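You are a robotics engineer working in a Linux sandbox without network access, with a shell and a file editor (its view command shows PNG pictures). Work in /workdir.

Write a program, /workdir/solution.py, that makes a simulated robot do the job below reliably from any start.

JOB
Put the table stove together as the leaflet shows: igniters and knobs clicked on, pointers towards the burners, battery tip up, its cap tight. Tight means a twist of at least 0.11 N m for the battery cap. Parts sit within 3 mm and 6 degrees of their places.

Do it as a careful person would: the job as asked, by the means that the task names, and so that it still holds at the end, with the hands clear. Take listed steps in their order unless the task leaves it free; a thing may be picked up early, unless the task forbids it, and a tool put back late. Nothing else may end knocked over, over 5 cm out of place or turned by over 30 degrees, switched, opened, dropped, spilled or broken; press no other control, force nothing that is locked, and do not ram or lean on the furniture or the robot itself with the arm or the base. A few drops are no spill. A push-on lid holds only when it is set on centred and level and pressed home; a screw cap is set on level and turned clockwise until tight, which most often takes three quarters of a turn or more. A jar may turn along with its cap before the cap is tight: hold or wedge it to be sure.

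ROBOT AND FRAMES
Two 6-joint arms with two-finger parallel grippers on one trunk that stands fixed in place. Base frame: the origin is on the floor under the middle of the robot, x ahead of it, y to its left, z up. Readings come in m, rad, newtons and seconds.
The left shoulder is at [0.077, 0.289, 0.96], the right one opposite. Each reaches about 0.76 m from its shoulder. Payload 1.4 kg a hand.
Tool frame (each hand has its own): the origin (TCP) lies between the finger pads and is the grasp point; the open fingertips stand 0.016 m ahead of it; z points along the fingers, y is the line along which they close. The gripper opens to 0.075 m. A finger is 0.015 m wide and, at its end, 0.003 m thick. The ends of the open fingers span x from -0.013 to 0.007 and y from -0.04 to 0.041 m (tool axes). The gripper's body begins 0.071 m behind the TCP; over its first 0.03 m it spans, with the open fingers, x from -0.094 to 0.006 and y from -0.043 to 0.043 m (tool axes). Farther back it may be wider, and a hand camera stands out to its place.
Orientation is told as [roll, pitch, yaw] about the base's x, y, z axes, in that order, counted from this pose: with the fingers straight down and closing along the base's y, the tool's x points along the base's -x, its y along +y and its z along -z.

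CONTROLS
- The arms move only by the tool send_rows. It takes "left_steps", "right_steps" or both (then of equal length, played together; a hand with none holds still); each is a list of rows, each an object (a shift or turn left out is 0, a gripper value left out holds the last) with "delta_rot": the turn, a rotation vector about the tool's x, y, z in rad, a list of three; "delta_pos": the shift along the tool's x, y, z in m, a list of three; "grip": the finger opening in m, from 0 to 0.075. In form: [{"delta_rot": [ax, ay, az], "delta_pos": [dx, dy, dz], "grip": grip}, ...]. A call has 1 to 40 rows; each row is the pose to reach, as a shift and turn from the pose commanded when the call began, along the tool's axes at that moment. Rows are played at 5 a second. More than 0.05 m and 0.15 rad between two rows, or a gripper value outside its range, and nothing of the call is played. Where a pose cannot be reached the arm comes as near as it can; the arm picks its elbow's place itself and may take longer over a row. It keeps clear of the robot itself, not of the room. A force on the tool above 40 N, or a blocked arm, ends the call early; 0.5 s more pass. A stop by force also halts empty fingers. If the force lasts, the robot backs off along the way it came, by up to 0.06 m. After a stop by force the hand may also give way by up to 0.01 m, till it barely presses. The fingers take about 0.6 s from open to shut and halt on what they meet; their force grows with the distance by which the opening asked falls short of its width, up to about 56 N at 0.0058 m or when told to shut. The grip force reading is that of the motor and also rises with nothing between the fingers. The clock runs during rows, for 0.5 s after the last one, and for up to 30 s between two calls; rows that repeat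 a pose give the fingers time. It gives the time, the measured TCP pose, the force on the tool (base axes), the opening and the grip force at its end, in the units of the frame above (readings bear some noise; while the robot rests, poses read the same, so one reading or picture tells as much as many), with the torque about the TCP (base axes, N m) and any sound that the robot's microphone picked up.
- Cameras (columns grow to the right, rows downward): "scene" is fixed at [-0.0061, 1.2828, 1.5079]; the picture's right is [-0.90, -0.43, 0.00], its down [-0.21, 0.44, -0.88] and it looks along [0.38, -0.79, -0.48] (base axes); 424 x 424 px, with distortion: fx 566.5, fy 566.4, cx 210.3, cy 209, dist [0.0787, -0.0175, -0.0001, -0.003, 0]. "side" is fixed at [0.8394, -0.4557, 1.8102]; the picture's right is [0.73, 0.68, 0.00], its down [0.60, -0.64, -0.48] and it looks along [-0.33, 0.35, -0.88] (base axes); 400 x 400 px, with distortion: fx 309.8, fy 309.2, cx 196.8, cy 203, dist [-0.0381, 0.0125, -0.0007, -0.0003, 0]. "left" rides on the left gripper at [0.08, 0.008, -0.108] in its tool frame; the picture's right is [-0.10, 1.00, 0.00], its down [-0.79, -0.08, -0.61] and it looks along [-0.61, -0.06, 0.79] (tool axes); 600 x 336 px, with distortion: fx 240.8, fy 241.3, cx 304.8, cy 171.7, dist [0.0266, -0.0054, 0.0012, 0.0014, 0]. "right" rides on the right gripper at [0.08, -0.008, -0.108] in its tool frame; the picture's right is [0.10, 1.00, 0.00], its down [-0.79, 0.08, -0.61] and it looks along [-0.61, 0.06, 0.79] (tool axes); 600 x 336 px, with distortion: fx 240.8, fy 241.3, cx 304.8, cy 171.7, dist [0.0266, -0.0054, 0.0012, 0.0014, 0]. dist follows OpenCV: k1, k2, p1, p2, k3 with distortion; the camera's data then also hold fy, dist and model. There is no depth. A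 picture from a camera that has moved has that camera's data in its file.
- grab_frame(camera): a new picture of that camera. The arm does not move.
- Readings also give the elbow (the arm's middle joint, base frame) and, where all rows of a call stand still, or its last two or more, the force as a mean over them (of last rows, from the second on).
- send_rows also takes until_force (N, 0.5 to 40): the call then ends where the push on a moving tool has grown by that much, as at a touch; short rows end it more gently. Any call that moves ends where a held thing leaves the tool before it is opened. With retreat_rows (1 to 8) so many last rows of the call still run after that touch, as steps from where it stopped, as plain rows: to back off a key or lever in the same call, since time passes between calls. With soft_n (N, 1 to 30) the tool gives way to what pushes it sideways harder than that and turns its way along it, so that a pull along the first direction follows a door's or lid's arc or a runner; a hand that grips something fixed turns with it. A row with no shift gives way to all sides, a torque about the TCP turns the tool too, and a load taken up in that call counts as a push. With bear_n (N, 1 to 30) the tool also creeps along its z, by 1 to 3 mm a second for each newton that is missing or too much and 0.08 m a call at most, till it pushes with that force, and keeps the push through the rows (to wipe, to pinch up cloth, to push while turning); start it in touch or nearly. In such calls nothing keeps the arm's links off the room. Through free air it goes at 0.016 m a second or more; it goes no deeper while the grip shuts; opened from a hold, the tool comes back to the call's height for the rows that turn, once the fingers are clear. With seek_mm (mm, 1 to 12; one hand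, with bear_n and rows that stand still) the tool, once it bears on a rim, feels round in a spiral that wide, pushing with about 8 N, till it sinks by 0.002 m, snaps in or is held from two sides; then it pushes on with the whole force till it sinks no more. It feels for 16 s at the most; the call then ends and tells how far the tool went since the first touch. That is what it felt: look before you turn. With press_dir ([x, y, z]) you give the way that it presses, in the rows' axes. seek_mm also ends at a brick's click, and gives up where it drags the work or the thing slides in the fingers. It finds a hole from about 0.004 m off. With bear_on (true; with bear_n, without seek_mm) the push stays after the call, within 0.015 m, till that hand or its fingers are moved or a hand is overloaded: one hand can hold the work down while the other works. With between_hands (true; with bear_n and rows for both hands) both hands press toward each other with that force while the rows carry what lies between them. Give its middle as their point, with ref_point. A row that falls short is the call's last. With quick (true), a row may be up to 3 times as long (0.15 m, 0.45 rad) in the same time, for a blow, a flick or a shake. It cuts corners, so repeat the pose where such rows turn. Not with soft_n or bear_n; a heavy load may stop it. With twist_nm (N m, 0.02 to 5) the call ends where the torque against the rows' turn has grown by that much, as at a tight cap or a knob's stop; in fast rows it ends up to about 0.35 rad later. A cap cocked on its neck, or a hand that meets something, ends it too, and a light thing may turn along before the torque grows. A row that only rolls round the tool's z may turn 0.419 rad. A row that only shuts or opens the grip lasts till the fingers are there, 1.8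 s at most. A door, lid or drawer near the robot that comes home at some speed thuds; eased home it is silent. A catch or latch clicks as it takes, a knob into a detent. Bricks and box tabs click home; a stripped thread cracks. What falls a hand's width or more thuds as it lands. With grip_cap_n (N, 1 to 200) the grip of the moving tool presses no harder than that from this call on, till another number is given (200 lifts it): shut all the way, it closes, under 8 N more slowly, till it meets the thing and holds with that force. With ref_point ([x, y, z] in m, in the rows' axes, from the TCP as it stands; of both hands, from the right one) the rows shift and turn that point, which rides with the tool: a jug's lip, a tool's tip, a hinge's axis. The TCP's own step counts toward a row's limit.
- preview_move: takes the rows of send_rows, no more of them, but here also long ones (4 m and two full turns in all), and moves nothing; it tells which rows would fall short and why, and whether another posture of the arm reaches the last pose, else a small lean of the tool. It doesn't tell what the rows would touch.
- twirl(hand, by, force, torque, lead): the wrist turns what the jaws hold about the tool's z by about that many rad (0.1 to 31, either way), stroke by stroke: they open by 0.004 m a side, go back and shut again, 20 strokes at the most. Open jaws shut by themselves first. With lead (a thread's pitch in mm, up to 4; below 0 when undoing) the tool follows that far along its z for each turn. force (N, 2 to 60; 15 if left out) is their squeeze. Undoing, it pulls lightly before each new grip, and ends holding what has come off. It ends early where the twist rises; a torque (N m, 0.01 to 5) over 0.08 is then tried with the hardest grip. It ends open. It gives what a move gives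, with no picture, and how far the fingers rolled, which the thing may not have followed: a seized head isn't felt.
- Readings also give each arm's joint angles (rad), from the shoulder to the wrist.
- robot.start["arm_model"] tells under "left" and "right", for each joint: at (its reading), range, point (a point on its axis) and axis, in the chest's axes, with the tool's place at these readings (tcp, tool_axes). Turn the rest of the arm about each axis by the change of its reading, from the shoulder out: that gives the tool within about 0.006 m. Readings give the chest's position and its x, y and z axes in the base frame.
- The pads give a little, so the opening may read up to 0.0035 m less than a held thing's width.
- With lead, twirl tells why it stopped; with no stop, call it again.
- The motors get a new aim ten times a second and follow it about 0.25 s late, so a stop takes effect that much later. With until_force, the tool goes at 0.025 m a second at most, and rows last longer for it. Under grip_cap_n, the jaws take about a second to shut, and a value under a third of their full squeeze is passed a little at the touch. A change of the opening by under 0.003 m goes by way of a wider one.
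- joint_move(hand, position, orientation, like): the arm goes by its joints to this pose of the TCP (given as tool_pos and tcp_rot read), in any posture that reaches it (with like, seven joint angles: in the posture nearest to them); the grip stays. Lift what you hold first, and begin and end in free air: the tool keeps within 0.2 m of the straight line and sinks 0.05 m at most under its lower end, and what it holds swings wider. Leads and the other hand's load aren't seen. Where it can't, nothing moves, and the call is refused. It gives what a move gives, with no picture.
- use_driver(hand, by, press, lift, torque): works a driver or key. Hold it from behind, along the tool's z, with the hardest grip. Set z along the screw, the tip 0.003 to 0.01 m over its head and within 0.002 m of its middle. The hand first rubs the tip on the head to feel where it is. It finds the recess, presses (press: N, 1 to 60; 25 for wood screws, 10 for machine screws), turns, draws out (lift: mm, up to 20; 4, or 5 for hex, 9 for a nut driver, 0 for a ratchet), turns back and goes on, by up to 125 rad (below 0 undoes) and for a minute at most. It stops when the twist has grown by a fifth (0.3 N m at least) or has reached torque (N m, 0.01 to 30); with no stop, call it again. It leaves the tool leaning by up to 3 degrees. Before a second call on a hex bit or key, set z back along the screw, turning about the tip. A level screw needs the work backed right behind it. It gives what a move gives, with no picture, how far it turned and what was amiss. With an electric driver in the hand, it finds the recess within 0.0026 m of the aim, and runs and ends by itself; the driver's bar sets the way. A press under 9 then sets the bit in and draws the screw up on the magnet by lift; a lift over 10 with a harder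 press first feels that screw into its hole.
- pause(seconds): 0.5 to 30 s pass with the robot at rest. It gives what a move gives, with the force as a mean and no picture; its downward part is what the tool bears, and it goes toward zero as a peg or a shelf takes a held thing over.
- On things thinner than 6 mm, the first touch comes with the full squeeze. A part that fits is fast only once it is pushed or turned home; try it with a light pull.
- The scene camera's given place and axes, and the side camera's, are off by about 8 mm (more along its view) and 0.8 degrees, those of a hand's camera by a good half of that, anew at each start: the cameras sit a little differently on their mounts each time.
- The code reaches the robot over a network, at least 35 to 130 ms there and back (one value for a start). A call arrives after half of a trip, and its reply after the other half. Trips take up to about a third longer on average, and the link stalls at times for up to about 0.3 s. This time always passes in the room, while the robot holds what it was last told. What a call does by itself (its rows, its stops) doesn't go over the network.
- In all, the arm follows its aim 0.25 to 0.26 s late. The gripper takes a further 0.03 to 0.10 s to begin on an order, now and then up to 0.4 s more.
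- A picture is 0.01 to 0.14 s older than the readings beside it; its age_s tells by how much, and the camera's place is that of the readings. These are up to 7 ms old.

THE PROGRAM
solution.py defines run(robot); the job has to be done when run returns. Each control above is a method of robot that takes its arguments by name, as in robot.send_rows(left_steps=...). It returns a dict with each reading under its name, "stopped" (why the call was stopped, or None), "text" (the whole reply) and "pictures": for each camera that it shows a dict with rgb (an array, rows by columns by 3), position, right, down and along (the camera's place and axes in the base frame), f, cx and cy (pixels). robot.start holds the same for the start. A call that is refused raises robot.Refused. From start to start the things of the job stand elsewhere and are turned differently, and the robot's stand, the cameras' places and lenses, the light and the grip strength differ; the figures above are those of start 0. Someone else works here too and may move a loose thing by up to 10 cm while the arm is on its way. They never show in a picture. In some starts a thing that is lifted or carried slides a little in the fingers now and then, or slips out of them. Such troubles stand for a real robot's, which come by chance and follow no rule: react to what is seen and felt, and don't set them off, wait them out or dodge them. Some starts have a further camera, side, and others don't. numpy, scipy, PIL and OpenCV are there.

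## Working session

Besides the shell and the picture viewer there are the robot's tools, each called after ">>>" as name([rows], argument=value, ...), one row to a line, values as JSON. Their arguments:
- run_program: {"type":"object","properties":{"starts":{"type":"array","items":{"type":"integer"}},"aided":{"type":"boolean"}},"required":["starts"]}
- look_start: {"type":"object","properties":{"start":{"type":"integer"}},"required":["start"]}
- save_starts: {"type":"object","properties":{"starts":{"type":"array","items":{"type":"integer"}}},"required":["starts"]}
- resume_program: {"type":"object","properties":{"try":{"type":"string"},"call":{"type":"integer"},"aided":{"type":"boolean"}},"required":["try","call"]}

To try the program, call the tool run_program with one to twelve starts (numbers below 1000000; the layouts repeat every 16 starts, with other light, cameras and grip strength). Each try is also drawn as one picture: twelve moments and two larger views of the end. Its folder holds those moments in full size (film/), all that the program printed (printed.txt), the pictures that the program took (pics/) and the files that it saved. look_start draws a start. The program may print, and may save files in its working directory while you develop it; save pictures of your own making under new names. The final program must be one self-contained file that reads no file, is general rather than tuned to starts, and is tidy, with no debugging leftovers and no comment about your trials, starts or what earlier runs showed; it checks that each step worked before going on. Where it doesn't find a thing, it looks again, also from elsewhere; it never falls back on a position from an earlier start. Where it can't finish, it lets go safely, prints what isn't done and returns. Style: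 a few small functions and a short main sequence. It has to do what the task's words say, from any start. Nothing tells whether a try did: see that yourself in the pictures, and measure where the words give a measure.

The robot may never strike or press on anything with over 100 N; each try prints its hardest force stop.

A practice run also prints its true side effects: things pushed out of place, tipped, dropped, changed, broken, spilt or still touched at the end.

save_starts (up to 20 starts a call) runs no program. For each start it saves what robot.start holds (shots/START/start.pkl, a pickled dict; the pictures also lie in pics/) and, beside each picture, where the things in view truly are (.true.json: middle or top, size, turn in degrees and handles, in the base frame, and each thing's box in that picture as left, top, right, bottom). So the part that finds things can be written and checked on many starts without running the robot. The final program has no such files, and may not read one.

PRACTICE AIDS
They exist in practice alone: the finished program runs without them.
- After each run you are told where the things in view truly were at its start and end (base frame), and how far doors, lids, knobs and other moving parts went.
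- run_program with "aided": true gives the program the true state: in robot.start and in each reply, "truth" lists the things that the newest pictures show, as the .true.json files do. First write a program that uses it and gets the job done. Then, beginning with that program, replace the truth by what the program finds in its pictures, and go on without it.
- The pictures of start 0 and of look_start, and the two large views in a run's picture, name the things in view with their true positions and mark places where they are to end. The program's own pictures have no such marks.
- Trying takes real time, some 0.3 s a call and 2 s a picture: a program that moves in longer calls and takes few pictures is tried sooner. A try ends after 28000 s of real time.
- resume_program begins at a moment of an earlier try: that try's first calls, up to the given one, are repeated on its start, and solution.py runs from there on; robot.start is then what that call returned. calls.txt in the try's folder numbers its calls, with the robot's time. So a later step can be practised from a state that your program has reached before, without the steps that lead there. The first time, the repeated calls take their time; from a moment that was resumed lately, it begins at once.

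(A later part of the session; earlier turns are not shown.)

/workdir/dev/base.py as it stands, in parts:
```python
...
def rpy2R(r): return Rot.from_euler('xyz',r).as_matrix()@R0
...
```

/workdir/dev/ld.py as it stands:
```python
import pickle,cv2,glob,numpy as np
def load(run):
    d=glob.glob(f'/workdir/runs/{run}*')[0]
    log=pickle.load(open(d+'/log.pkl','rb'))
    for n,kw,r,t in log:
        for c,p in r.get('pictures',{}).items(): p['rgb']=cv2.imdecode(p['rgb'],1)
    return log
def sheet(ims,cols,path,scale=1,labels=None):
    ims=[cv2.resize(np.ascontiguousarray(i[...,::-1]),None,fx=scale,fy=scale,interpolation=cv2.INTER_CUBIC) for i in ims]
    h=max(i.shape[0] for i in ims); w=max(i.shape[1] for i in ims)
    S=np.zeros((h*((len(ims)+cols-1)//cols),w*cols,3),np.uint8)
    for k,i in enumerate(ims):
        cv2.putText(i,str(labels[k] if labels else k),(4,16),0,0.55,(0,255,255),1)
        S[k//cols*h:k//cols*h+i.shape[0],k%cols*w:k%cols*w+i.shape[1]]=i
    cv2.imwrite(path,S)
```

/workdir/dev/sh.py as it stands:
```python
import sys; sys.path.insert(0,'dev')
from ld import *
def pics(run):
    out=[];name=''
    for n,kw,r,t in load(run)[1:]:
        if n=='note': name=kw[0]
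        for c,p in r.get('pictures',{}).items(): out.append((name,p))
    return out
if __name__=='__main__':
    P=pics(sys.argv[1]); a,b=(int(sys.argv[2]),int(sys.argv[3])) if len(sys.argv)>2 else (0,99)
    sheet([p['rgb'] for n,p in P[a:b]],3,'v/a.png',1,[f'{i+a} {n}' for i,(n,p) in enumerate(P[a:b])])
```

>>> run_program(starts=[15,2,8,5])

```text
start 15: the program ran to its end; ended at 158 s after 141 calls; force stops 0; side effects: none; picture: runs/005_start15/film.png
truly, at the start (base frame, m): table stove body middle [0.474, -0.07, 0.788], turned -90.0 degrees; large spill ring middle [0.553, 0.22, 0.756], turned -90.0 degrees; large burner base middle [0.428, 0.18, 0.761], turned -90.0 degrees; large flame ring middle [0.39, 0.26, 0.756], turned -63.0 degrees; large burner cap middle [0.319, 0.362, 0.757], turned 129.0 degrees; large pan support middle [0.536, 0.413, 0.778], turned 157.0 degrees; knob collar middle [0.289, 0.145, 0.754], turned 38.0 degrees; small spill ring middle [0.53, -0.333, 0.756], turned 92.0 degrees; small burner base middle [0.421, -0.512, 0.761], turned 111.0 degrees; small flame ring middle [0.403, -0.437, 0.756], turned 136.0 degrees; small burner cap middle [0.311, -0.548, 0.757], turned -154.0 degrees; small pan support middle [0.538, -0.515, 0.778], turned -90.0 degrees; knob collar middle [0.4, -0.325, 0.754], turned 76.0 degrees; battery middle [0.318, -0.276, 0.775], turned 60.0 degrees; igniter middle [0.328, -0.147, 0.762], turned -56.0 degrees; control knob middle [0.651, 0.273, 0.751], turned -85.0 degrees
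truly, at the end (base frame, m): table stove body middle [0.474, -0.07, 0.788], turned -90.0 degrees; large spill ring middle [0.553, 0.22, 0.756], turned -90.0 degrees; large burner base middle [0.428, 0.18, 0.761], turned -90.0 degrees; large flame ring middle [0.39, 0.26, 0.756], turned -63.0 degrees; large burner cap middle [0.319, 0.362, 0.757], turned 129.0 degrees; large pan support middle [0.536, 0.413, 0.778], turned 157.0 degrees; knob collar middle [0.289, 0.145, 0.754], turned 38.0 degrees; small spill ring middle [0.53, -0.333, 0.756], turned 92.0 degrees; small burner base middle [0.421, -0.512, 0.761], turned 111.0 degrees; small flame ring middle [0.403, -0.437, 0.756], turned 136.0 degrees; small burner cap middle [0.311, -0.548, 0.757], turned -154.0 degrees; small pan support middle [0.538, -0.515, 0.778], turned -90.0 degrees; knob collar middle [0.4, -0.325, 0.754], turned 76.0 degrees; battery middle [0.318, -0.276, 0.775], turned 60.0 degrees; igniter middle [0.328, -0.147, 0.762], turned -56.0 degrees; control knob middle [0.651, 0.273, 0.751], turned -85.0 degrees

start 2: the program ran to its end; ended at 140 s after 118 calls; force stops 0; side effects: none; picture: runs/005_start2/film.png
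truly, at the start (base frame, m): table stove body middle [0.474, -0.02, 0.788], turned -90.0 degrees; large spill ring middle [0.553, 0.27, 0.756], turned -90.0 degrees; large burner base middle [0.428, 0.23, 0.761], turned -90.0 degrees; large flame ring middle [0.402, 0.329, 0.756], turned -177.0 degrees; large burner cap middle [0.406, 0.435, 0.757], turned -5.0 degrees; large pan support middle [0.538, 0.425, 0.778], turned -90.0 degrees; knob collar middle [0.288, 0.326, 0.754], turned 33.0 degrees; small spill ring middle [0.537, -0.314, 0.756], turned 167.0 degrees; small burner base middle [0.259, -0.23, 0.751], turned 159.0 degrees; small flame ring middle [0.318, -0.441, 0.756], turned -79.0 degrees; small burner cap middle [0.388, -0.534, 0.757], turned 63.0 degrees; small pan support middle [0.538, -0.465, 0.778], turned -90.0 degrees; knob collar middle [0.342, -0.308, 0.754], turned 65.0 degrees; battery middle [0.306, 0.019, 0.775], turned -151.0 degrees; igniter middle [0.246, 0.056, 0.746], turned 91.0 degrees; control knob middle [0.29, 0.456, 0.761], turned 63.0 degrees
truly, at the end (base frame, m): table stove body middle [0.474, -0.02, 0.788], turned -90.0 degrees; large spill ring middle [0.553, 0.27, 0.756], turned -90.0 degrees; large burner base middle [0.428, 0.23, 0.761], turned -90.0 degrees; large flame ring middle [0.402, 0.329, 0.756], turned -177.0 degrees; large burner cap middle [0.406, 0.435, 0.757], turned -5.0 degrees; large pan support middle [0.538, 0.425, 0.778], turned -90.0 degrees; knob collar middle [0.288, 0.326, 0.754], turned 33.0 degrees; small spill ring middle [0.537, -0.314, 0.756], turned 167.0 degrees; small burner base middle [0.259, -0.23, 0.751], turned 159.0 degrees; small flame ring middle [0.318, -0.441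, 0.756], turned -79.0 degrees; small burner cap middle [0.388, -0.534, 0.757], turned 63.0 degrees; small pan support middle [0.538, -0.465, 0.778], turned -90.0 degrees; knob collar middle [0.342, -0.308, 0.754], turned 65.0 degrees; battery middle [0.306, 0.019, 0.775], turned -151.0 degrees; igniter middle [0.246, 0.056, 0.746], turned 91.0 degrees; control knob middle [0.29, 0.456, 0.761], turned 63.0 degrees

start 8: the program ran to its end; ended at 124 s after 118 calls; force stops 0; side effects: none; picture: runs/005_start8/film.png
truly, at the start (base frame, m): table stove body middle [0.524, 0.03, 0.788], turned -90.0 degrees; large spill ring middle [0.68, 0.352, 0.756], turned -32.0 degrees; large burner base middle [0.441, 0.278, 0.761], turned -180.0 degrees; large flame ring middle [0.381, 0.431, 0.756], turned -6.0 degrees; large burner cap middle [0.371, 0.512, 0.757], turned 91.0 degrees; large pan support middle [0.561, 0.572, 0.776], turned 5.0 degrees; knob collar middle [0.305, 0.291, 0.75], turned 16.0 degrees; small spill ring middle [0.603, -0.26, 0.756], turned -90.0 degrees; small burner base middle [0.31, -0.295, 0.751], turned -80.0 degrees; small flame ring middle [0.313, -0.172, 0.753], turned 32.0 degrees; small burner cap middle [0.456, -0.459, 0.757], turned -91.0 degrees; small pan support middle [0.593, -0.517, 0.775], turned -16.0 degrees; knob collar middle [0.416, -0.313, 0.754], turned -109.0 degrees; battery middle [0.378, 0.037, 0.775], turned -20.0 degrees; igniter middle [0.304, -0.047, 0.752], turned -123.0 degrees; control knob middle [0.52, 0.438, 0.761], turned -111.0 degrees
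truly, at the end (base frame, m): table stove body middle [0.524, 0.03, 0.788], turned -90.0 degrees; large spill ring middle [0.68, 0.352, 0.756], turned -32.0 degrees; large burner base middle [0.441, 0.278, 0.761], turned -180.0 degrees; large flame ring middle [0.381, 0.431, 0.756], turned -6.0 degrees; large burner cap middle [0.371, 0.512, 0.757], turned 91.0 degrees; large pan support middle [0.561, 0.572, 0.776], turned 5.0 degrees; knob collar middle [0.305, 0.291, 0.75], turned 16.0 degrees; small spill ring middle [0.603, -0.26, 0.756], turned -90.0 degrees; small burner base middle [0.31, -0.295, 0.751], turned -80.0 degrees; small flame ring middle [0.313, -0.172, 0.753], turned 32.0 degrees; small burner cap middle [0.456, -0.459, 0.757], turned -91.0 degrees; small pan support middle [0.593, -0.517, 0.775], turned -16.0 degrees; knob collar middle [0.416, -0.313, 0.754], turned -109.0 degrees; battery middle [0.378, 0.037, 0.775], turned -20.0 degrees; control knob middle [0.52, 0.438, 0.761], turned -111.0 degrees; igniter middle [0.372, 0.341, 0.762], turned -42.0 degrees

start 5: the program ran to its end; ended at 132 s after 118 calls; force stops 0; side effects: none; picture: runs/005_start5/film.png
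truly, at the start (base frame, m): table stove body middle [0.574, -0.02, 0.788], turned -90.0 degrees; large spill ring middle [0.645, 0.3, 0.756], turned 94.0 degrees; large burner base middle [0.358, 0.105, 0.755], turned -54.0 degrees; large flame ring middle [0.511, 0.293, 0.756], turned -23.0 degrees; large burner cap middle [0.417, 0.444, 0.757], turned -110.0 degrees; large pan support middle [0.632, 0.491, 0.778], turned 48.0 degrees; knob collar middle [0.388, 0.355, 0.754], turned 146.0 degrees; small spill ring middle [0.653, -0.31, 0.756], turned -90.0 degrees; small burner base middle [0.512, -0.379, 0.761], turned 102.0 degrees; small flame ring middle [0.375, -0.373, 0.756], turned -110.0 degrees; small burner cap middle [0.445, -0.502, 0.757], turned 18.0 degrees; small pan support middle [0.638, -0.465, 0.778], turned -90.0 degrees; knob collar middle [0.366, -0.192, 0.752], turned -48.0 degrees; battery middle [0.365, -0.085, 0.765], turned -58.0 degrees; igniter middle [0.358, 0.294, 0.746], turned -89.0 degrees; control knob middle [0.476, 0.219, 0.761], turned -17.0 degrees
truly, at the end (base frame, m): table stove body middle [0.574, -0.02, 0.788], turned -90.0 degrees; large spill ring middle [0.645, 0.3, 0.756], turned 94.0 degrees; large burner base middle [0.358, 0.105, 0.755], turned -54.0 degrees; large flame ring middle [0.511, 0.293, 0.756], turned -23.0 degrees; large burner cap middle [0.417, 0.444, 0.757], turned -110.0 degrees; large pan support middle [0.632, 0.491, 0.778], turned 48.0 degrees; knob collar middle [0.388, 0.355, 0.754], turned 146.0 degrees; small spill ring middle [0.653, -0.31, 0.756], turned -90.0 degrees; small burner base middle [0.512, -0.379, 0.761], turned 102.0 degrees; small flame ring middle [0.375, -0.373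, 0.756], turned -110.0 degrees; small burner cap middle [0.445, -0.502, 0.757], turned 18.0 degrees; small pan support middle [0.638, -0.465, 0.778], turned -90.0 degrees; knob collar middle [0.366, -0.192, 0.752], turned -48.0 degrees; battery middle [0.365, -0.085, 0.765], turned -58.0 degrees; igniter middle [0.358, 0.294, 0.746], turned -89.0 degrees; control knob middle [0.476, 0.219, 0.761], turned -17.0 degrees
```

```bash
cd /workdir; python3 dev/sh.py 005_start15 38 50
```

```text
(no output)
```

View /workdir/v/a.png

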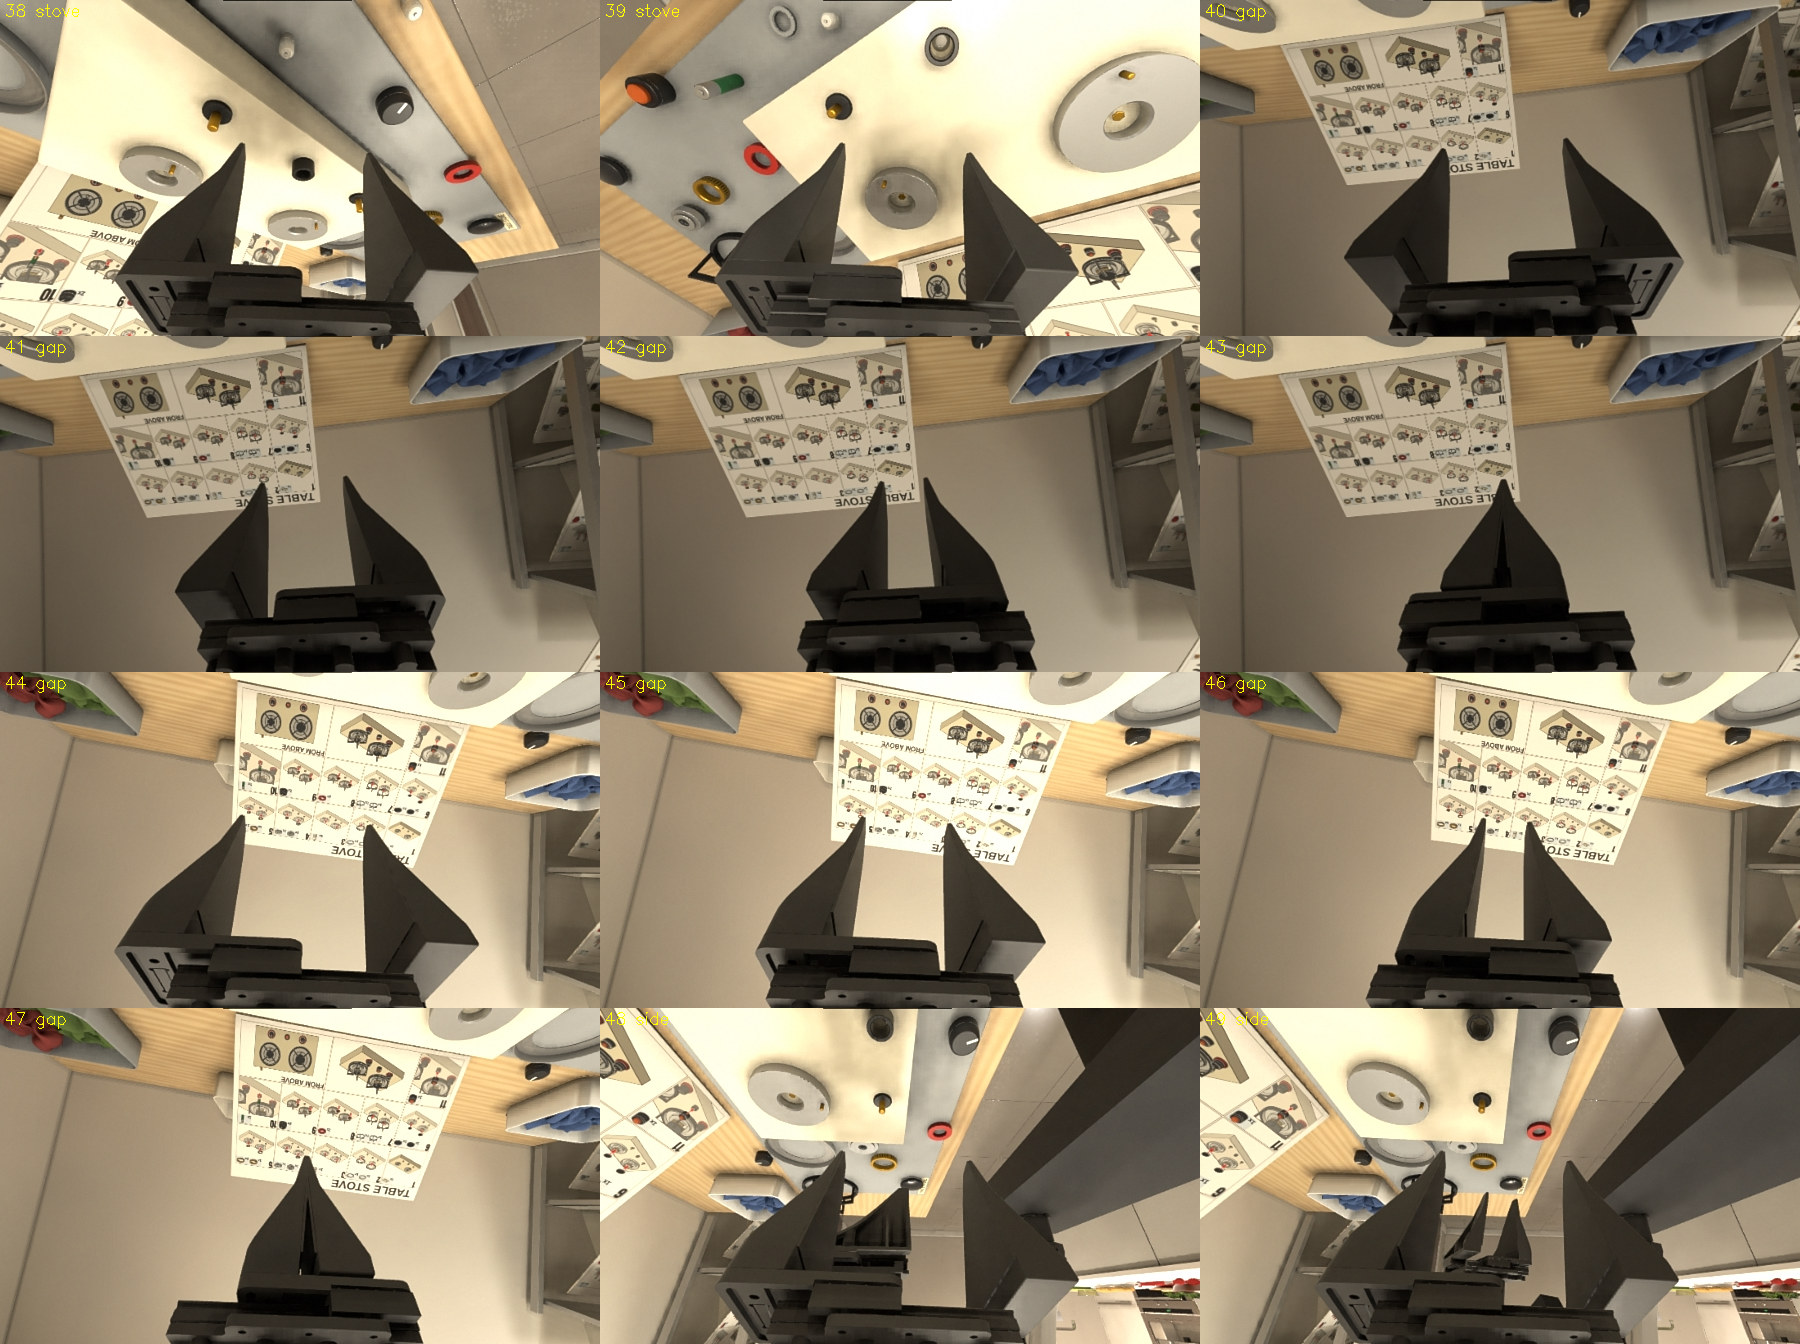

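```bash
cd /workdir && cat > dev/t.py <<'EOF'
import sys; sys.path.insert(0,'dev')
from ld import *; from base import *
np.set_printoptions(linewidth=200,suppress=True,precision=1)
log=load('005_start15')
def proj(p,X):
    x=X[...,0]/X[...,2]; y=X[...,1]/X[...,2]; k1,k2,p1,p2,_=p['dist']; r2=x*x+y*y; d=1+k1*r2+k2*r2*r2
    return np.stack([p['f']*(x*d+2*p1*x*y+p2*(r2+2*x*x))+p['cx'],p['fy']*(y*d+p1*(r2+2*y*y)+2*p2*x*y)+p['cy']],-1)
for side in ('left','right'):
    V=[]
    for i,(n,kw,r,t) in enumerate(log):
        if n=='note' and kw[0]=='gap' and side in log[i+1][2]['pictures']:
            p=log[i+1][2]['pictures'][side]; rd=log[i-1][2]; R=rpy2R(rd[side+'_tcp_rot'])
            V.append((rd[side+'_finger_gap'],p,R.T@np.array([p['right'],p['down'],p['along']]).T,R.T@(p['position']-rd[side+'_tool_pos'])))
    print(side,[v[0] for v in V],V[0][3]*1e3)
    Rc=V[0][2]; c=V[0][3]
    for phi in np.arange(31.5,62,2.0):
        s=np.arange(-1,1,0.001); a=np.radians(phi)
        D=np.stack([-np.sin(a)+0*s,s,np.cos(a)+0*s],-1)@Rc
        E=[]
        for g,p,_,_ in V[:3]:
            uv=proj(p,D).astype(np.float32); I=cv2.remap(p['rgb'].astype(np.float32).mean(2),uv[None,:,0],uv[None,:,1],cv2.INTER_LINEAR)[0]
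            from scipy import ndimage as N
            m=I<(60 if side=='left' else 110); lab,k=N.label(m); segs=[np.nonzero(lab==j+1)[0] for j in range(k)]
            mid=np.argmin(abs(s+c[1]/0.14))
            l=[x for x in segs if x[0]<mid and x[-1]<mid]; r=[x for x in segs if x[0]>mid]
            if not l or not r: break
            G=np.abs(N.gaussian_filter1d(I,3,order=1))
            def ref(j): w=np.arange(max(j-6,0),min(j+7,len(s))); return s[w[np.argmax(G[w])]]
            E.append([ref(j) for j in (l[-1][0],l[-1][-1],r[0][0],r[0][-1])])
        if len(E)<3: continue
        E=np.array(E); g=np.array([v[0] for v in V[:3]])/2; out=[]
        for j,sg in enumerate((-1,-1,1,1)):
            k,b=np.polyfit(g*sg,E[:,j],1); rho=1/k
            out.append(np.array([c[0]-rho*np.sin(a),b*rho+c[1],c[2]+rho*np.cos(a)])*1e3)
        print(phi,*out)
ims=[log[i+1][2]['pictures']['right']['rgb'] for i,l in enumerate(log) if l[0]=='note' and l[1][0]=='side']
sheet([(255*(i[160:290,215:345][::-1,::-1]/255.)**0.5).astype(np.uint8) for i in ims],2,'v/a.png',5)
EOF
python3 dev/t.py
```

```text
left [0.0749, 0.0498, 0.0252, 0.0001] [  79.2    8.9 -107.2]
31.5 [ 0.9 -3.4 20.4] [-1.5  0.1 24.4] [-1.5  0.1 24.4] [ 0.5  3.5 21.2]
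33.5 [ 1.7 -4.7  9.8] [-8.2  0.  24.8] [-8.8  0.1 25.6] [ 0.8  5.1 11.2]
35.5 [ 199.4   63.9 -275.8] [ 366.4   94.2 -509.9] [-12.1  -8.9  20.7] [ 0.9 -3.5  2.4]
37.5 [ 0.8 -8.7 -5.1] [-16.    0.1  16.8] [-16.   -0.1  16.8] [ 1.2  8.4 -5.6]
39.5 [  2.1 -11.  -13.7] [-19.6   0.3  12.6] [-19.6  -0.1  12.6] [  0.9  11.4 -12.3]
41.5 [  1.5 -14.1 -19.5] [-23.8  -0.    9.1] [-23.8   0.    9.1] [  0.4  14.3 -18.2]
43.5 [  1.4 -16.6 -25.3] [-27.1  -0.2   4.7] [-27.7   0.3   5.4] [  1.1  16.5 -24.9]
45.5 [  1.4 -18.9 -30.8] [-30.9  -0.5   0.9] [-30.2   0.4   0.3] [  0.7  19.  -30.2]
47.5 [  1.5 -21.  -36.1] [-34.6  -0.8  -3. ] [-34.6   0.8  -3. ] [  0.9  21.1 -35.5]
49.5 [  1.4 -23.1 -40.8] [-38.2  -1.1  -7. ] [-38.9   1.   -6.4] [  0.4  22.9 -40. ]
51.5 [  1.1 -25.  -45.1] [-41.6  -1.3 -11.2] [-41.6   1.2 -11.2] [ -0.5  24.2 -43.8]
53.5 [  0.8 -25.1 -49.3] [-45.7  -1.7 -14.9] [-44.9   1.4 -15.4] [ -1.1  24.4 -47.9]
55.5 [ -1.1 -25.1 -52. ] [-49.6  -2.  -18.7] [-48.8   1.6 -19.3] [ -0.8  24.4 -52.3]
right [0.075, 0.0501, 0.025, 0.0] [  79.3   -8.5 -108.8]
33.5 [ 0.9 -4.   9.6] [-3.8  0.1 16.8] [-4.3  0.5 17.5] [2.7 4.2 7. ]
35.5 [-604.9 -110.4  850.4] [-193.9  -16.4  274.2] [ 262.9  -60.8 -366.1] [ 192.6  -55.4 -267.6]
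37.5 [ 1.3 -6.8 -7.1] [-13.5   0.3  12.1] [-354.4   87.6  456.4] [ 396.2 -137.8 -521.8]
39.5 [  1.   -9.  -13.8] [-17.    0.3   8.1] [-26.    2.8  18.9] [-280.3  137.4  327.4]
41.5 [  0.8 -11.7 -20.1] [-20.5   0.5   4. ] [-20.5   0.4   4. ] [  3.3  11.9 -22.9]
43.5 [  0.8 -14.3 -26. ] [-23.7   0.4  -0.2] [-24.3   0.7   0.4] [  3.2  14.4 -28.6]
45.5 [  0.8 -16.6 -31.6] [-27.4   0.1  -3.9] [-28.1   1.   -3.3] [  2.8  17.  -33.6]
47.5 [  0.9 -18.7 -36.9] [-32.4  -0.3  -6.5] [-31.7   1.3  -7.1] [  2.9  19.2 -38.7]
49.5 [  0.8 -20.7 -41.7] [-35.2  -0.4 -11. ] [-34.5   1.5 -11.6] [  3.   21.1 -43.6]
51.5 [  0.4 -22.7 -46.1] [-37.1  -0.3 -16.2] [-37.8   1.7 -15.6] [  3.2  22.8 -48.3]
53.5 [ -0.1 -23.9 -50. ] [-42.5  -0.8 -18.7] [-42.5   2.3 -18.7] [  3.2  24.6 -52.5]
55.5 [ -1.1 -24.6 -53.5] [-46.3  -1.  -22.5] [-44.8   2.3 -23.5] [  2.5  25.4 -56. ]
57.5 [ -0.8 -24.4 -57.7] [-49.2  -1.2 -26.9] [-49.2   2.7 -26.9] [  2.4  25.4 -59.8]
59.5 [-5298.7 -5717.6  3059.1] [-21606.1 -22777.3  12664.9] [ 112.5  -53.1 -128.3] [ 127.8  -70.9 -137.3]
```

View /workdir/v/a.png

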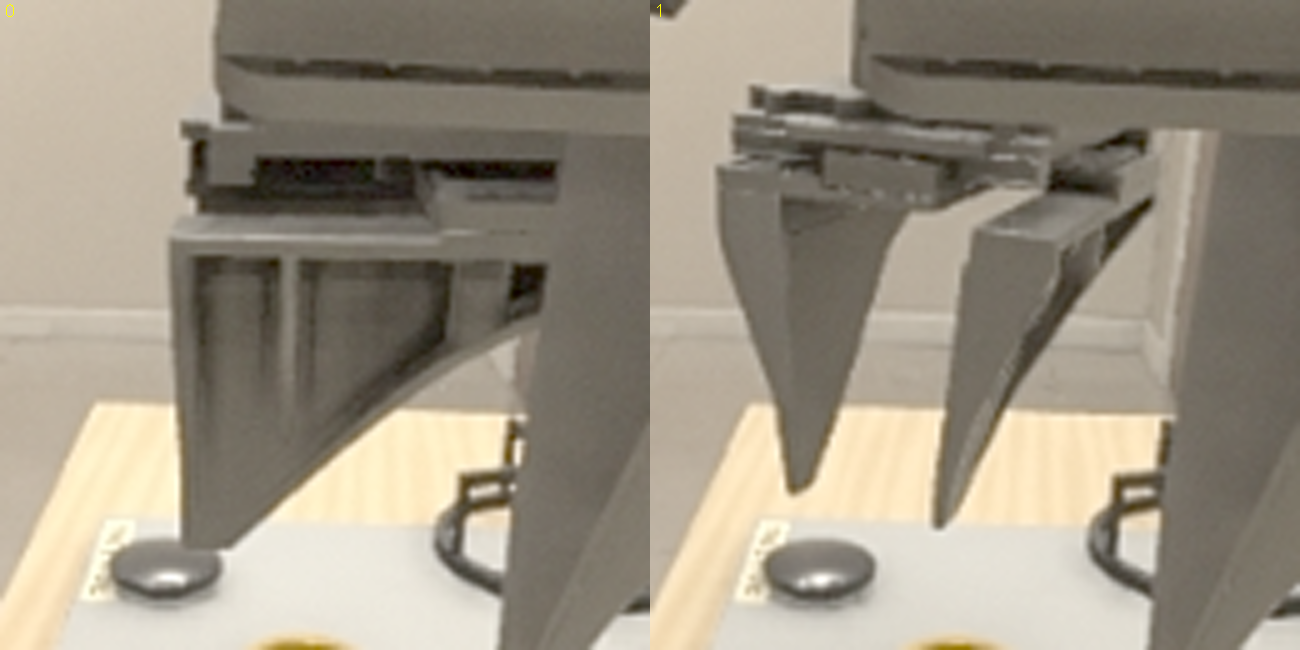

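```bash
cd /workdir
cat > dev/t.py <<'EOF'
import sys; sys.path.insert(0,'dev')
from ld import *; from base import *; from sh import pics
np.set_printoptions(linewidth=200,suppress=True,precision=1)
st=pickle.load(open('shots/0/start.pkl','rb')); p=st['pictures']['side']
def hit(p,uv,z):
    K=np.array([[p['f'],0,p['cx']],[0,p['fy'],p['cy']],[0,0,1]]); x=cv2.undistortPoints(np.array([[uv]],float),K,p['dist'])[0,0]
    d=x[0]*p['right']+x[1]*p['down']+p['along']; return p['position']+d*(z-p['position'][2])/d[2]
P=[hit(p,(np.array(u)-1)/3,z) for u,z in [((734,477),.8),((866,572),.8),((668,785),.8),((532,662),.8),((773,577),.81),((672,680),.81),((706,531),.803),((604,627),.803),((656,573),.815),((750,558),.815),((653,660),.815),((808,577),.81),((703,680),.81)]]
c=np.mean(P[:4],0); print(c)
for x in P: print((x-c)*1e3)
EOF
python3 dev/t.py
```

```text
[0.6 0.  0.8]
[-107.7  192.6    0. ]
[109.5 190.9   0. ]
[ 109.2 -193.9    0. ]
[-111.  -189.7    0. ]
[29.8 97.8 10. ]
[ 29.9 -96.4  10. ]
[-78.3  97.6   3. ]
[-79.1 -96.6   3. ]
[-79.4  -0.8  15. ]
[-7.4 97.1 15. ]
[ -2.4 -94.1  15. ]
[ 62. 128.  10.]
[ 56.7 -71.4  10. ]
```

```bash
cd /workdir && mkdir -p src && cat > src/10_geometry.py <<'EOF'
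import numpy as np
import cv2
from scipy import ndimage
from scipy.spatial.transform import Rotation

MM = 0.001
DEG = np.pi / 180
UP = np.array([0.0, 0.0, 1.0])
FINGERS_DOWN = np.diag([-1.0, 1.0, -1.0])


# ---------------------------------------------------------------- poses (4 x 4 matrices)

def pose(at=(0, 0, 0), turn=(0, 0, 0)):
    T = np.eye(4)
    T[:3, :3] = cv2.Rodrigues(np.array(turn, float))[0] if np.ndim(turn) == 1 else turn
    T[:3, 3] = at
    return T


def rotvec(R):
    return Rotation.from_matrix(R).as_rotvec()


def inverse(T):
    return pose(-T[:3, :3].T @ T[:3, 3], T[:3, :3].T)


def carry(T, points):
    return np.asarray(points) @ T[:3, :3].T + T[:3, 3]


def shifted(T, by):
    return pose(by) @ T


def nudged(T, step, pivot):
    """T after a shift (step[:3]) and a turn (step[3:]) about the pivot."""
    return pose(pivot + step[:3], step[3:]) @ pose(-pivot) @ T


def unit(v):
    return v / np.maximum(np.linalg.norm(v, axis=-1, keepdims=True), 1e-12)


def wrapped(angle, period=2 * np.pi):
    return (angle + period / 2) % period - period / 2


def tilt_of(T):
    return np.arccos(np.clip(T[2, 2], -1, 1))


def yaw_of(T):
    return np.arctan2(T[1, 0] - T[0, 1], T[0, 0] + T[1, 1])


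def upright(T):
    return pose(T[:3, 3], UP * yaw_of(T))


EOF
cat > dev/vis0.py <<'EOF'
exec(open('/workdir/src/10_geometry.py').read())
class Shape:
    """rings: (r,z[,x,y]); walls: (r,z0,z1[,x,y]); layers: (rin,rout,z0,z1[,x,y]); lines: (a,b)"""
    def __init__(s,rings=(),walls=(),layers=(),lines=()):
        pad=lambda rows,n:np.array([list(r)+[0]*(n-len(r)) for r in rows],float).reshape(-1,n)*MM
        s.rings=pad(rings,4); s.walls=pad(walls,5); s.layers=pad(layers,6); s.lines=np.array(lines,float).reshape(-1,2,3)*MM
    def outline(s,eye,counts=None):
        P=[];D=[];ids=[]; cnt=[]
        def num(length,at):
            n=int(np.clip(length/np.linalg.norm(eye-at)*240/3,3,70)) if counts is None else counts[len(cnt)]
            cnt.append(n); return n
        for r,z,x,y in s.rings:
            n=num(6.3*r,[x,y,z]); a=(np.arange(n)+.5)*2*np.pi/n
            P.append(np.c_[x+r*np.cos(a),y+r*np.sin(a),z+0*a]); D.append(np.c_[-np.sin(a),np.cos(a),0*a])
        lines=list(s.lines)
        for r,z0,z1,x,y in s.walls:
            az=np.arctan2(eye[1]-y,eye[0]-x); h=np.arccos(min(r/np.hypot(eye[0]-x,eye[1]-y),1))
            for a in (az-h,az+h): lines.append(np.array([[x+r*np.cos(a),y+r*np.sin(a),z] for z in (z0,z1)]))
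        for a,b in lines:
            n=num(np.linalg.norm(b-a),(a+b)/2); t=(np.arange(n)[:,None]+.5)/n
            P.append(a+t*(b-a)); D.append(unit(b-a)+0*t)
        s.cnt=cnt; s.ids=np.repeat(np.arange(len(cnt)),cnt)
        return np.vstack(P),np.vstack(D)
    def hides(s,P,eye,tol=0.0004):
        hid=np.zeros(len(P),bool); d=eye-P; dz=np.where(abs(d[:,2])<1e-9,1e-9,d[:,2]); dd=(d[:,:2]**2).sum(1)+1e-12
        for rin,rout,z0,z1,x,y in s.layers:
            ta,tb=(z0+tol-P[:,2])/dz,(z1-tol-P[:,2])/dz
            t0,t1=np.maximum(np.minimum(ta,tb),0),np.minimum(np.maximum(ta,tb),1)
            o=P[:,:2]-[x,y]; rad=lambda t:np.linalg.norm(o+t[:,None]*d[:,:2],axis=1)
            near=rad(np.clip(-(o*d[:,:2]).sum(1)/dd,t0,t1))
            hid|=(t0<t1)&(near<rout-tol)&(np.maximum(rad(t0),rad(t1))>rin+tol)
        return hid
class Picture:
    def __init__(s,p):
        s.p=p; s.rgb=p['rgb']; s.h,s.w=s.rgb.shape[:2]
        im=s.rgb.astype(np.float32)
        s.gx=ndimage.gaussian_filter(im,(0.8,0.8,0),order=(0,1,0)); s.gy=ndimage.gaussian_filter(im,(0.8,0.8,0),order=(1,0,0))
        s.T=pose(p['position'],Rotation.from_matrix(np.array([p['right'],p['down'],p['along']]).T).as_matrix())
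        s.free=np.ones((s.h,s.w),bool)
    def pixel(s,X):
        p=s.p; z=np.maximum(X[...,2],0.01); x=X[...,0]/z; y=X[...,1]/z; k1,k2,p1,p2,_=p['dist']; r2=np.minimum(x*x+y*y,3); d=1+k1*r2+k2*r2*r2
        return np.stack([p['f']*(x*d+2*p1*x*y+p2*(r2+2*x*x))+p['cx'],p['fy']*(y*d+p1*(r2+2*y*y)+2*p2*x*y)+p['cy']],-1)
    def usable(s,uv):
        u,v=np.round(uv).astype(int).T; ok=(u>2)&(u<s.w-3)&(v>3)&(v<s.h-3)
        return ok&s.free[np.clip(v,0,s.h-1),np.clip(u,0,s.w-1)]
    def strength(s,uv,n,offs):
        pts=(uv[:,None]+offs[None,:,None]*n[:,None]).astype(np.float32)
        gx,gy=(cv2.remap(g,pts[...,0],pts[...,1],cv2.INTER_CUBIC,borderMode=cv2.BORDER_REPLICATE) for g in (s.gx,s.gy))
        nx,ny=n[:,0,None,None],n[:,1,None,None]
        return np.linalg.norm(gx*nx+gy*ny,axis=-1),np.linalg.norm(gy*nx-gx*ny,axis=-1)
    def edges(s,uv,n,reach,K=3):
        offs=np.arange(-reach,reach+0.01,0.5); a,c=s.strength(uv,n,offs)
        l,m,r=a[:,:-2],a[:,1:-1],a[:,2:]
        pk=np.where((m>=l)&(m>r),np.maximum(m-1.3*c[:,1:-1],0),0)
        at=offs[1:-1]+0.25*(l-r)/np.minimum(l-2*m+r,-1e-6)
        top=np.argsort(-pk,1)[:,:K]; pk=np.take_along_axis(pk,top,1)
        w=pk**2/(pk**2+3.0**2)*(pk/(pk[:,:1]+1e-6))**0.5
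        return np.take_along_axis(at,top,1),w
def project(pic,Tc,T,P,D):
    M=inverse(Tc)@T; X=carry(M,P); uv=pic.pixel(X); t=unit(pic.pixel(X+1e-4*D@M[:3,:3].T)-uv)
    return uv,np.c_[-t[:,1],t[:,0]],X
def visible(pic,Tc,shape,T):
    eye=carry(inverse(T),Tc[:3,3]); P,D=shape.outline(eye); uv,n,X=project(pic,Tc,T,P,D)
    ok=pic.usable(uv)&(X[:,2]>0.02)&~shape.hides(P,eye)
    return P,D,ok
def fit(pic,Tc,shape,T0,sig,pivot,scales=(6,4,2.5,1.5,1,0.7,0.5)):
    x=np.zeros(6); Ti=inverse(Tc)
    for sc in scales:
        T=nudged(T0,x,pivot); P,D,ok=visible(pic,Tc,shape,T); P=P[ok];D=D[ok]
        if len(P)<6: return T,0,0,None
        uv,n,X=project(pic,Tc,T,P,D); at,w=pic.edges(uv,n,max(2.5*sc,2.5))
        W=carry(T,P); G=np.stack([((pic.pixel(X+1e-4*Ti[:3,i])-uv)*n).sum(1)/1e-4 for i in range(3)],1)
        J=np.c_[G,np.cross(W-pivot-x[:3],G)]; dx=np.zeros(6)
        for it in range(4):
            r=at-(J@dx)[:,None]; k=w*np.exp(-0.5*(r/sc)**2); k/=k.sum(1,keepdims=True)+0.15
            H=(J.T*k.sum(1))@J/max(sc,0.7)**2+np.diag(1/sig**2)
            dx=np.linalg.solve(H,J.T@(k*at).sum(1)/max(sc,0.7)**2-x/sig**2)
        x+=dx
    r=at-(J@dx)[:,None]
    return nudged(T0,x,pivot),(w*np.exp(-0.5*(r/0.7)**2)).max(1).mean(),len(P),np.linalg.inv(H)
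def draw(pic,Tc,items,k=3,box=None):
    im=cv2.resize(pic.rgb,None,fx=k,fy=k,interpolation=cv2.INTER_CUBIC)
    for shape,T in items:
        P,D,ok=visible(pic,Tc,shape,T); uv=project(pic,Tc,T,P,D)[0][ok]
        for u in (uv+0.5)*k-0.5: cv2.circle(im,tuple(np.round(u*16).astype(int)),int(16*max(0.6,k/5)),(255,0,255),-1,cv2.LINE_AA,4)
    return im
EOF
cat > dev/stove_ba.py <<'EOF'
import sys; sys.path.insert(0,'dev')
from ld import *; from vis0 import *; from base import rpy2R
np.set_printoptions(linewidth=200,suppress=True,precision=2)
PAR=dict(hx=110,sx=30,sy=96,rL=43,rS=35,hs=10,rhL=15,rhS=15,kx=-78,ky=96,rb=11,hb=3,rk=4,hk=26,tx=-78,rt=11.5,ht=15,pL=37,pS=30,rp=2.5,hp=20,ri=8,sxS=30,syS=96)
def stove(p):
    g=type('o',(),p); rings=[];walls=[];layers=[]
    for x,y,r,rh,pd in ((g.sx,g.sy,g.rL,g.rhL,g.pL),(g.sxS,-g.syS,g.rS,g.rhS,g.pS)):
        rings+=[(r,g.hs,x,y),(r,0,x,y),(rh,g.hs,x,y),(g.rp,g.hs,x-pd,y),(g.rp-0.7,g.hp,x-pd,y)]; walls+=[(r,0,g.hs,x,y),(g.rp,g.hs,g.hp-1,x-pd,y)]; layers+=[(0,r,-5,g.hs,x,y),(0,g.rp,0,g.hp,x-pd,y)]
    for y in (g.ky,-g.ky):
        rings+=[(g.rb,g.hb,g.kx,y),(g.rb,0,g.kx,y),(g.rk-0.7,g.hk,g.kx,y)]; walls+=[(g.rk,g.hb,g.hk-1,g.kx,y)]; layers+=[(0,g.rb,-5,g.hb,g.kx,y),(0,g.rk,0,g.hk,g.kx,y)]
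    rings+=[(g.rt,g.ht,g.tx,0),(g.rt,0,g.tx,0),(g.ri,g.ht,g.tx,0)]; walls+=[(g.rt,0,g.ht,g.tx,0)]; layers+=[(0,g.rt,-5,g.ht,g.tx,0)]
    c=[(g.hx,190,0),(-g.hx,190,0),(-g.hx,-190,0),(g.hx,-190,0)]
    return Shape(rings,walls,layers,[(c[i],c[i-1]) for i in range(4)])
C={15:[0.465,-0.07,0.8],2:[0.465,-0.02,0.8],8:[0.515,0.03,0.8],5:[0.565,-0.02,0.8]}
def gripmask(pic):
    d=(pic.rgb.max(2)<75).astype(np.uint8); m=np.zeros_like(d)
    cv2.fillPoly(m,[np.array([(238,130),(90,265),(140,336),(470,336),(500,265),(368,130),(352,250),(258,250)])],1)
    pic.free=m==0
def views():
    for s in C:
        log=load(f'005_start{s}'); st=log[0][2]
        for i,(n,kw,r,t) in enumerate(log):
            if n=='note' and kw[0]=='stove':
                (side,p),=log[i+1][2]['pictures'].items(); pic=Picture(p); gripmask(pic)
                yield dict(s=s,side=side,pic=pic,rd=log[i-1][2],st=st,Ts=pose(C[s]))
def coarse(pic,shape,T):
    P,D,ok=visible(pic,pic.T,shape,T); best=[]
    th=np.arange(8)*np.pi/8; O=[]
    for a in th:
        g=np.maximum(np.linalg.norm(pic.gx*np.cos(a)+pic.gy*np.sin(a),axis=2)-1.3*np.linalg.norm(pic.gy*np.cos(a)-pic.gx*np.sin(a),axis=2),0)
        O.append(cv2.GaussianBlur(cv2.dilate((g*g/(g*g+64)*pic.free).astype(np.float32),np.ones((3,3))),(0,0),2))
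    O=np.array(O); P=P[ok][::2];D=D[ok][::2]; uv,n,X=project(pic,pic.T,T,P,D); b=np.round(np.arctan2(n[:,1],n[:,0])/(np.pi/8)).astype(int)%8
    rng=np.random.default_rng(0); S=rng.normal(size=(6000,6))*np.r_[[0.006]*3,[0.04]*3]; W=carry(T,P); piv=pic.T[:3,3]+[0,0,0.05]
    Wc=W+S[:,None,:3]+np.cross(S[:,None,3:],W-piv); u=np.round(pic.pixel(carry(inverse(pic.T),Wc))).astype(int)
    sc=O[b,np.clip(u[...,1],0,pic.h-1),np.clip(u[...,0],0,pic.w-1)].mean(1)
    out=[fit(pic,pic.T,shape,nudged(T,S[j],piv),np.r_[[0.01]*3,[0.06]*3],piv) for j in np.argsort(-sc)[:4]]
    return max(out,key=lambda o:o[1])
if __name__=='__main__':
    V=list(views()); sh=stove(PAR)
    for v in V: v['T'],v['q'],v['n'],_=coarse(v['pic'],sh,v['Ts'])
    print(np.array([v['q'] for v in V]))
    pickle.dump([(v['T'],v['q']) for v in V],open('dev/stove_fits.pkl','wb'))
    sheet([draw(v['pic'],v['pic'].T,[(sh,v['T'])],2) for v in V[3:160:45]],2,'v/a.png',0.8)
EOF
time python3 dev/stove_ba.py
```

```text
[0.67 0.57 0.57 0.55 0.58 0.58 0.74 0.53 0.6  0.62 0.61 0.56 0.64 0.58 0.55 0.5  0.65 0.62 0.54 0.51 0.7  0.63 0.62 0.59 0.61 0.61 0.75 0.6  0.7  0.77 0.77 0.78 0.57 0.62 0.67 0.68 0.69 0.64 0.66
 0.57 0.56 0.69 0.62 0.57 0.57 0.57 0.53 0.57 0.59 0.5  0.49 0.48 0.6  0.62 0.54 0.65 0.48 0.67 0.68 0.52 0.74 0.65 0.7  0.74 0.73 0.73 0.67 0.58 0.59 0.71 0.7  0.7  0.64 0.64 0.65 0.64 0.62 0.61
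 0.57 0.66 0.54 0.62 0.54 0.58 0.57 0.57 0.53 0.49 0.6  0.53 0.53 0.53 0.65 0.54 0.63 0.66 0.67 0.48 0.48 0.57 0.53 0.71 0.69 0.56 0.54 0.54 0.63 0.68 0.49 0.51 0.56 0.51 0.52 0.54 0.63 0.69 0.59
 0.55 0.68 0.64 0.59 0.61 0.61 0.64 0.63 0.61 0.57 0.57 0.57 0.48 0.48 0.52 0.46 0.46 0.56 0.46 0.56 0.61 0.6  0.68 0.6  0.52 0.58 0.54 0.57 0.57 0.75 0.56 0.7  0.59 0.6  0.59 0.48 0.63 0.51 0.6
 0.52 0.59 0.48 0.69]
real	1m2.316s
user	0m56.418s
sys	0m5.951s
```

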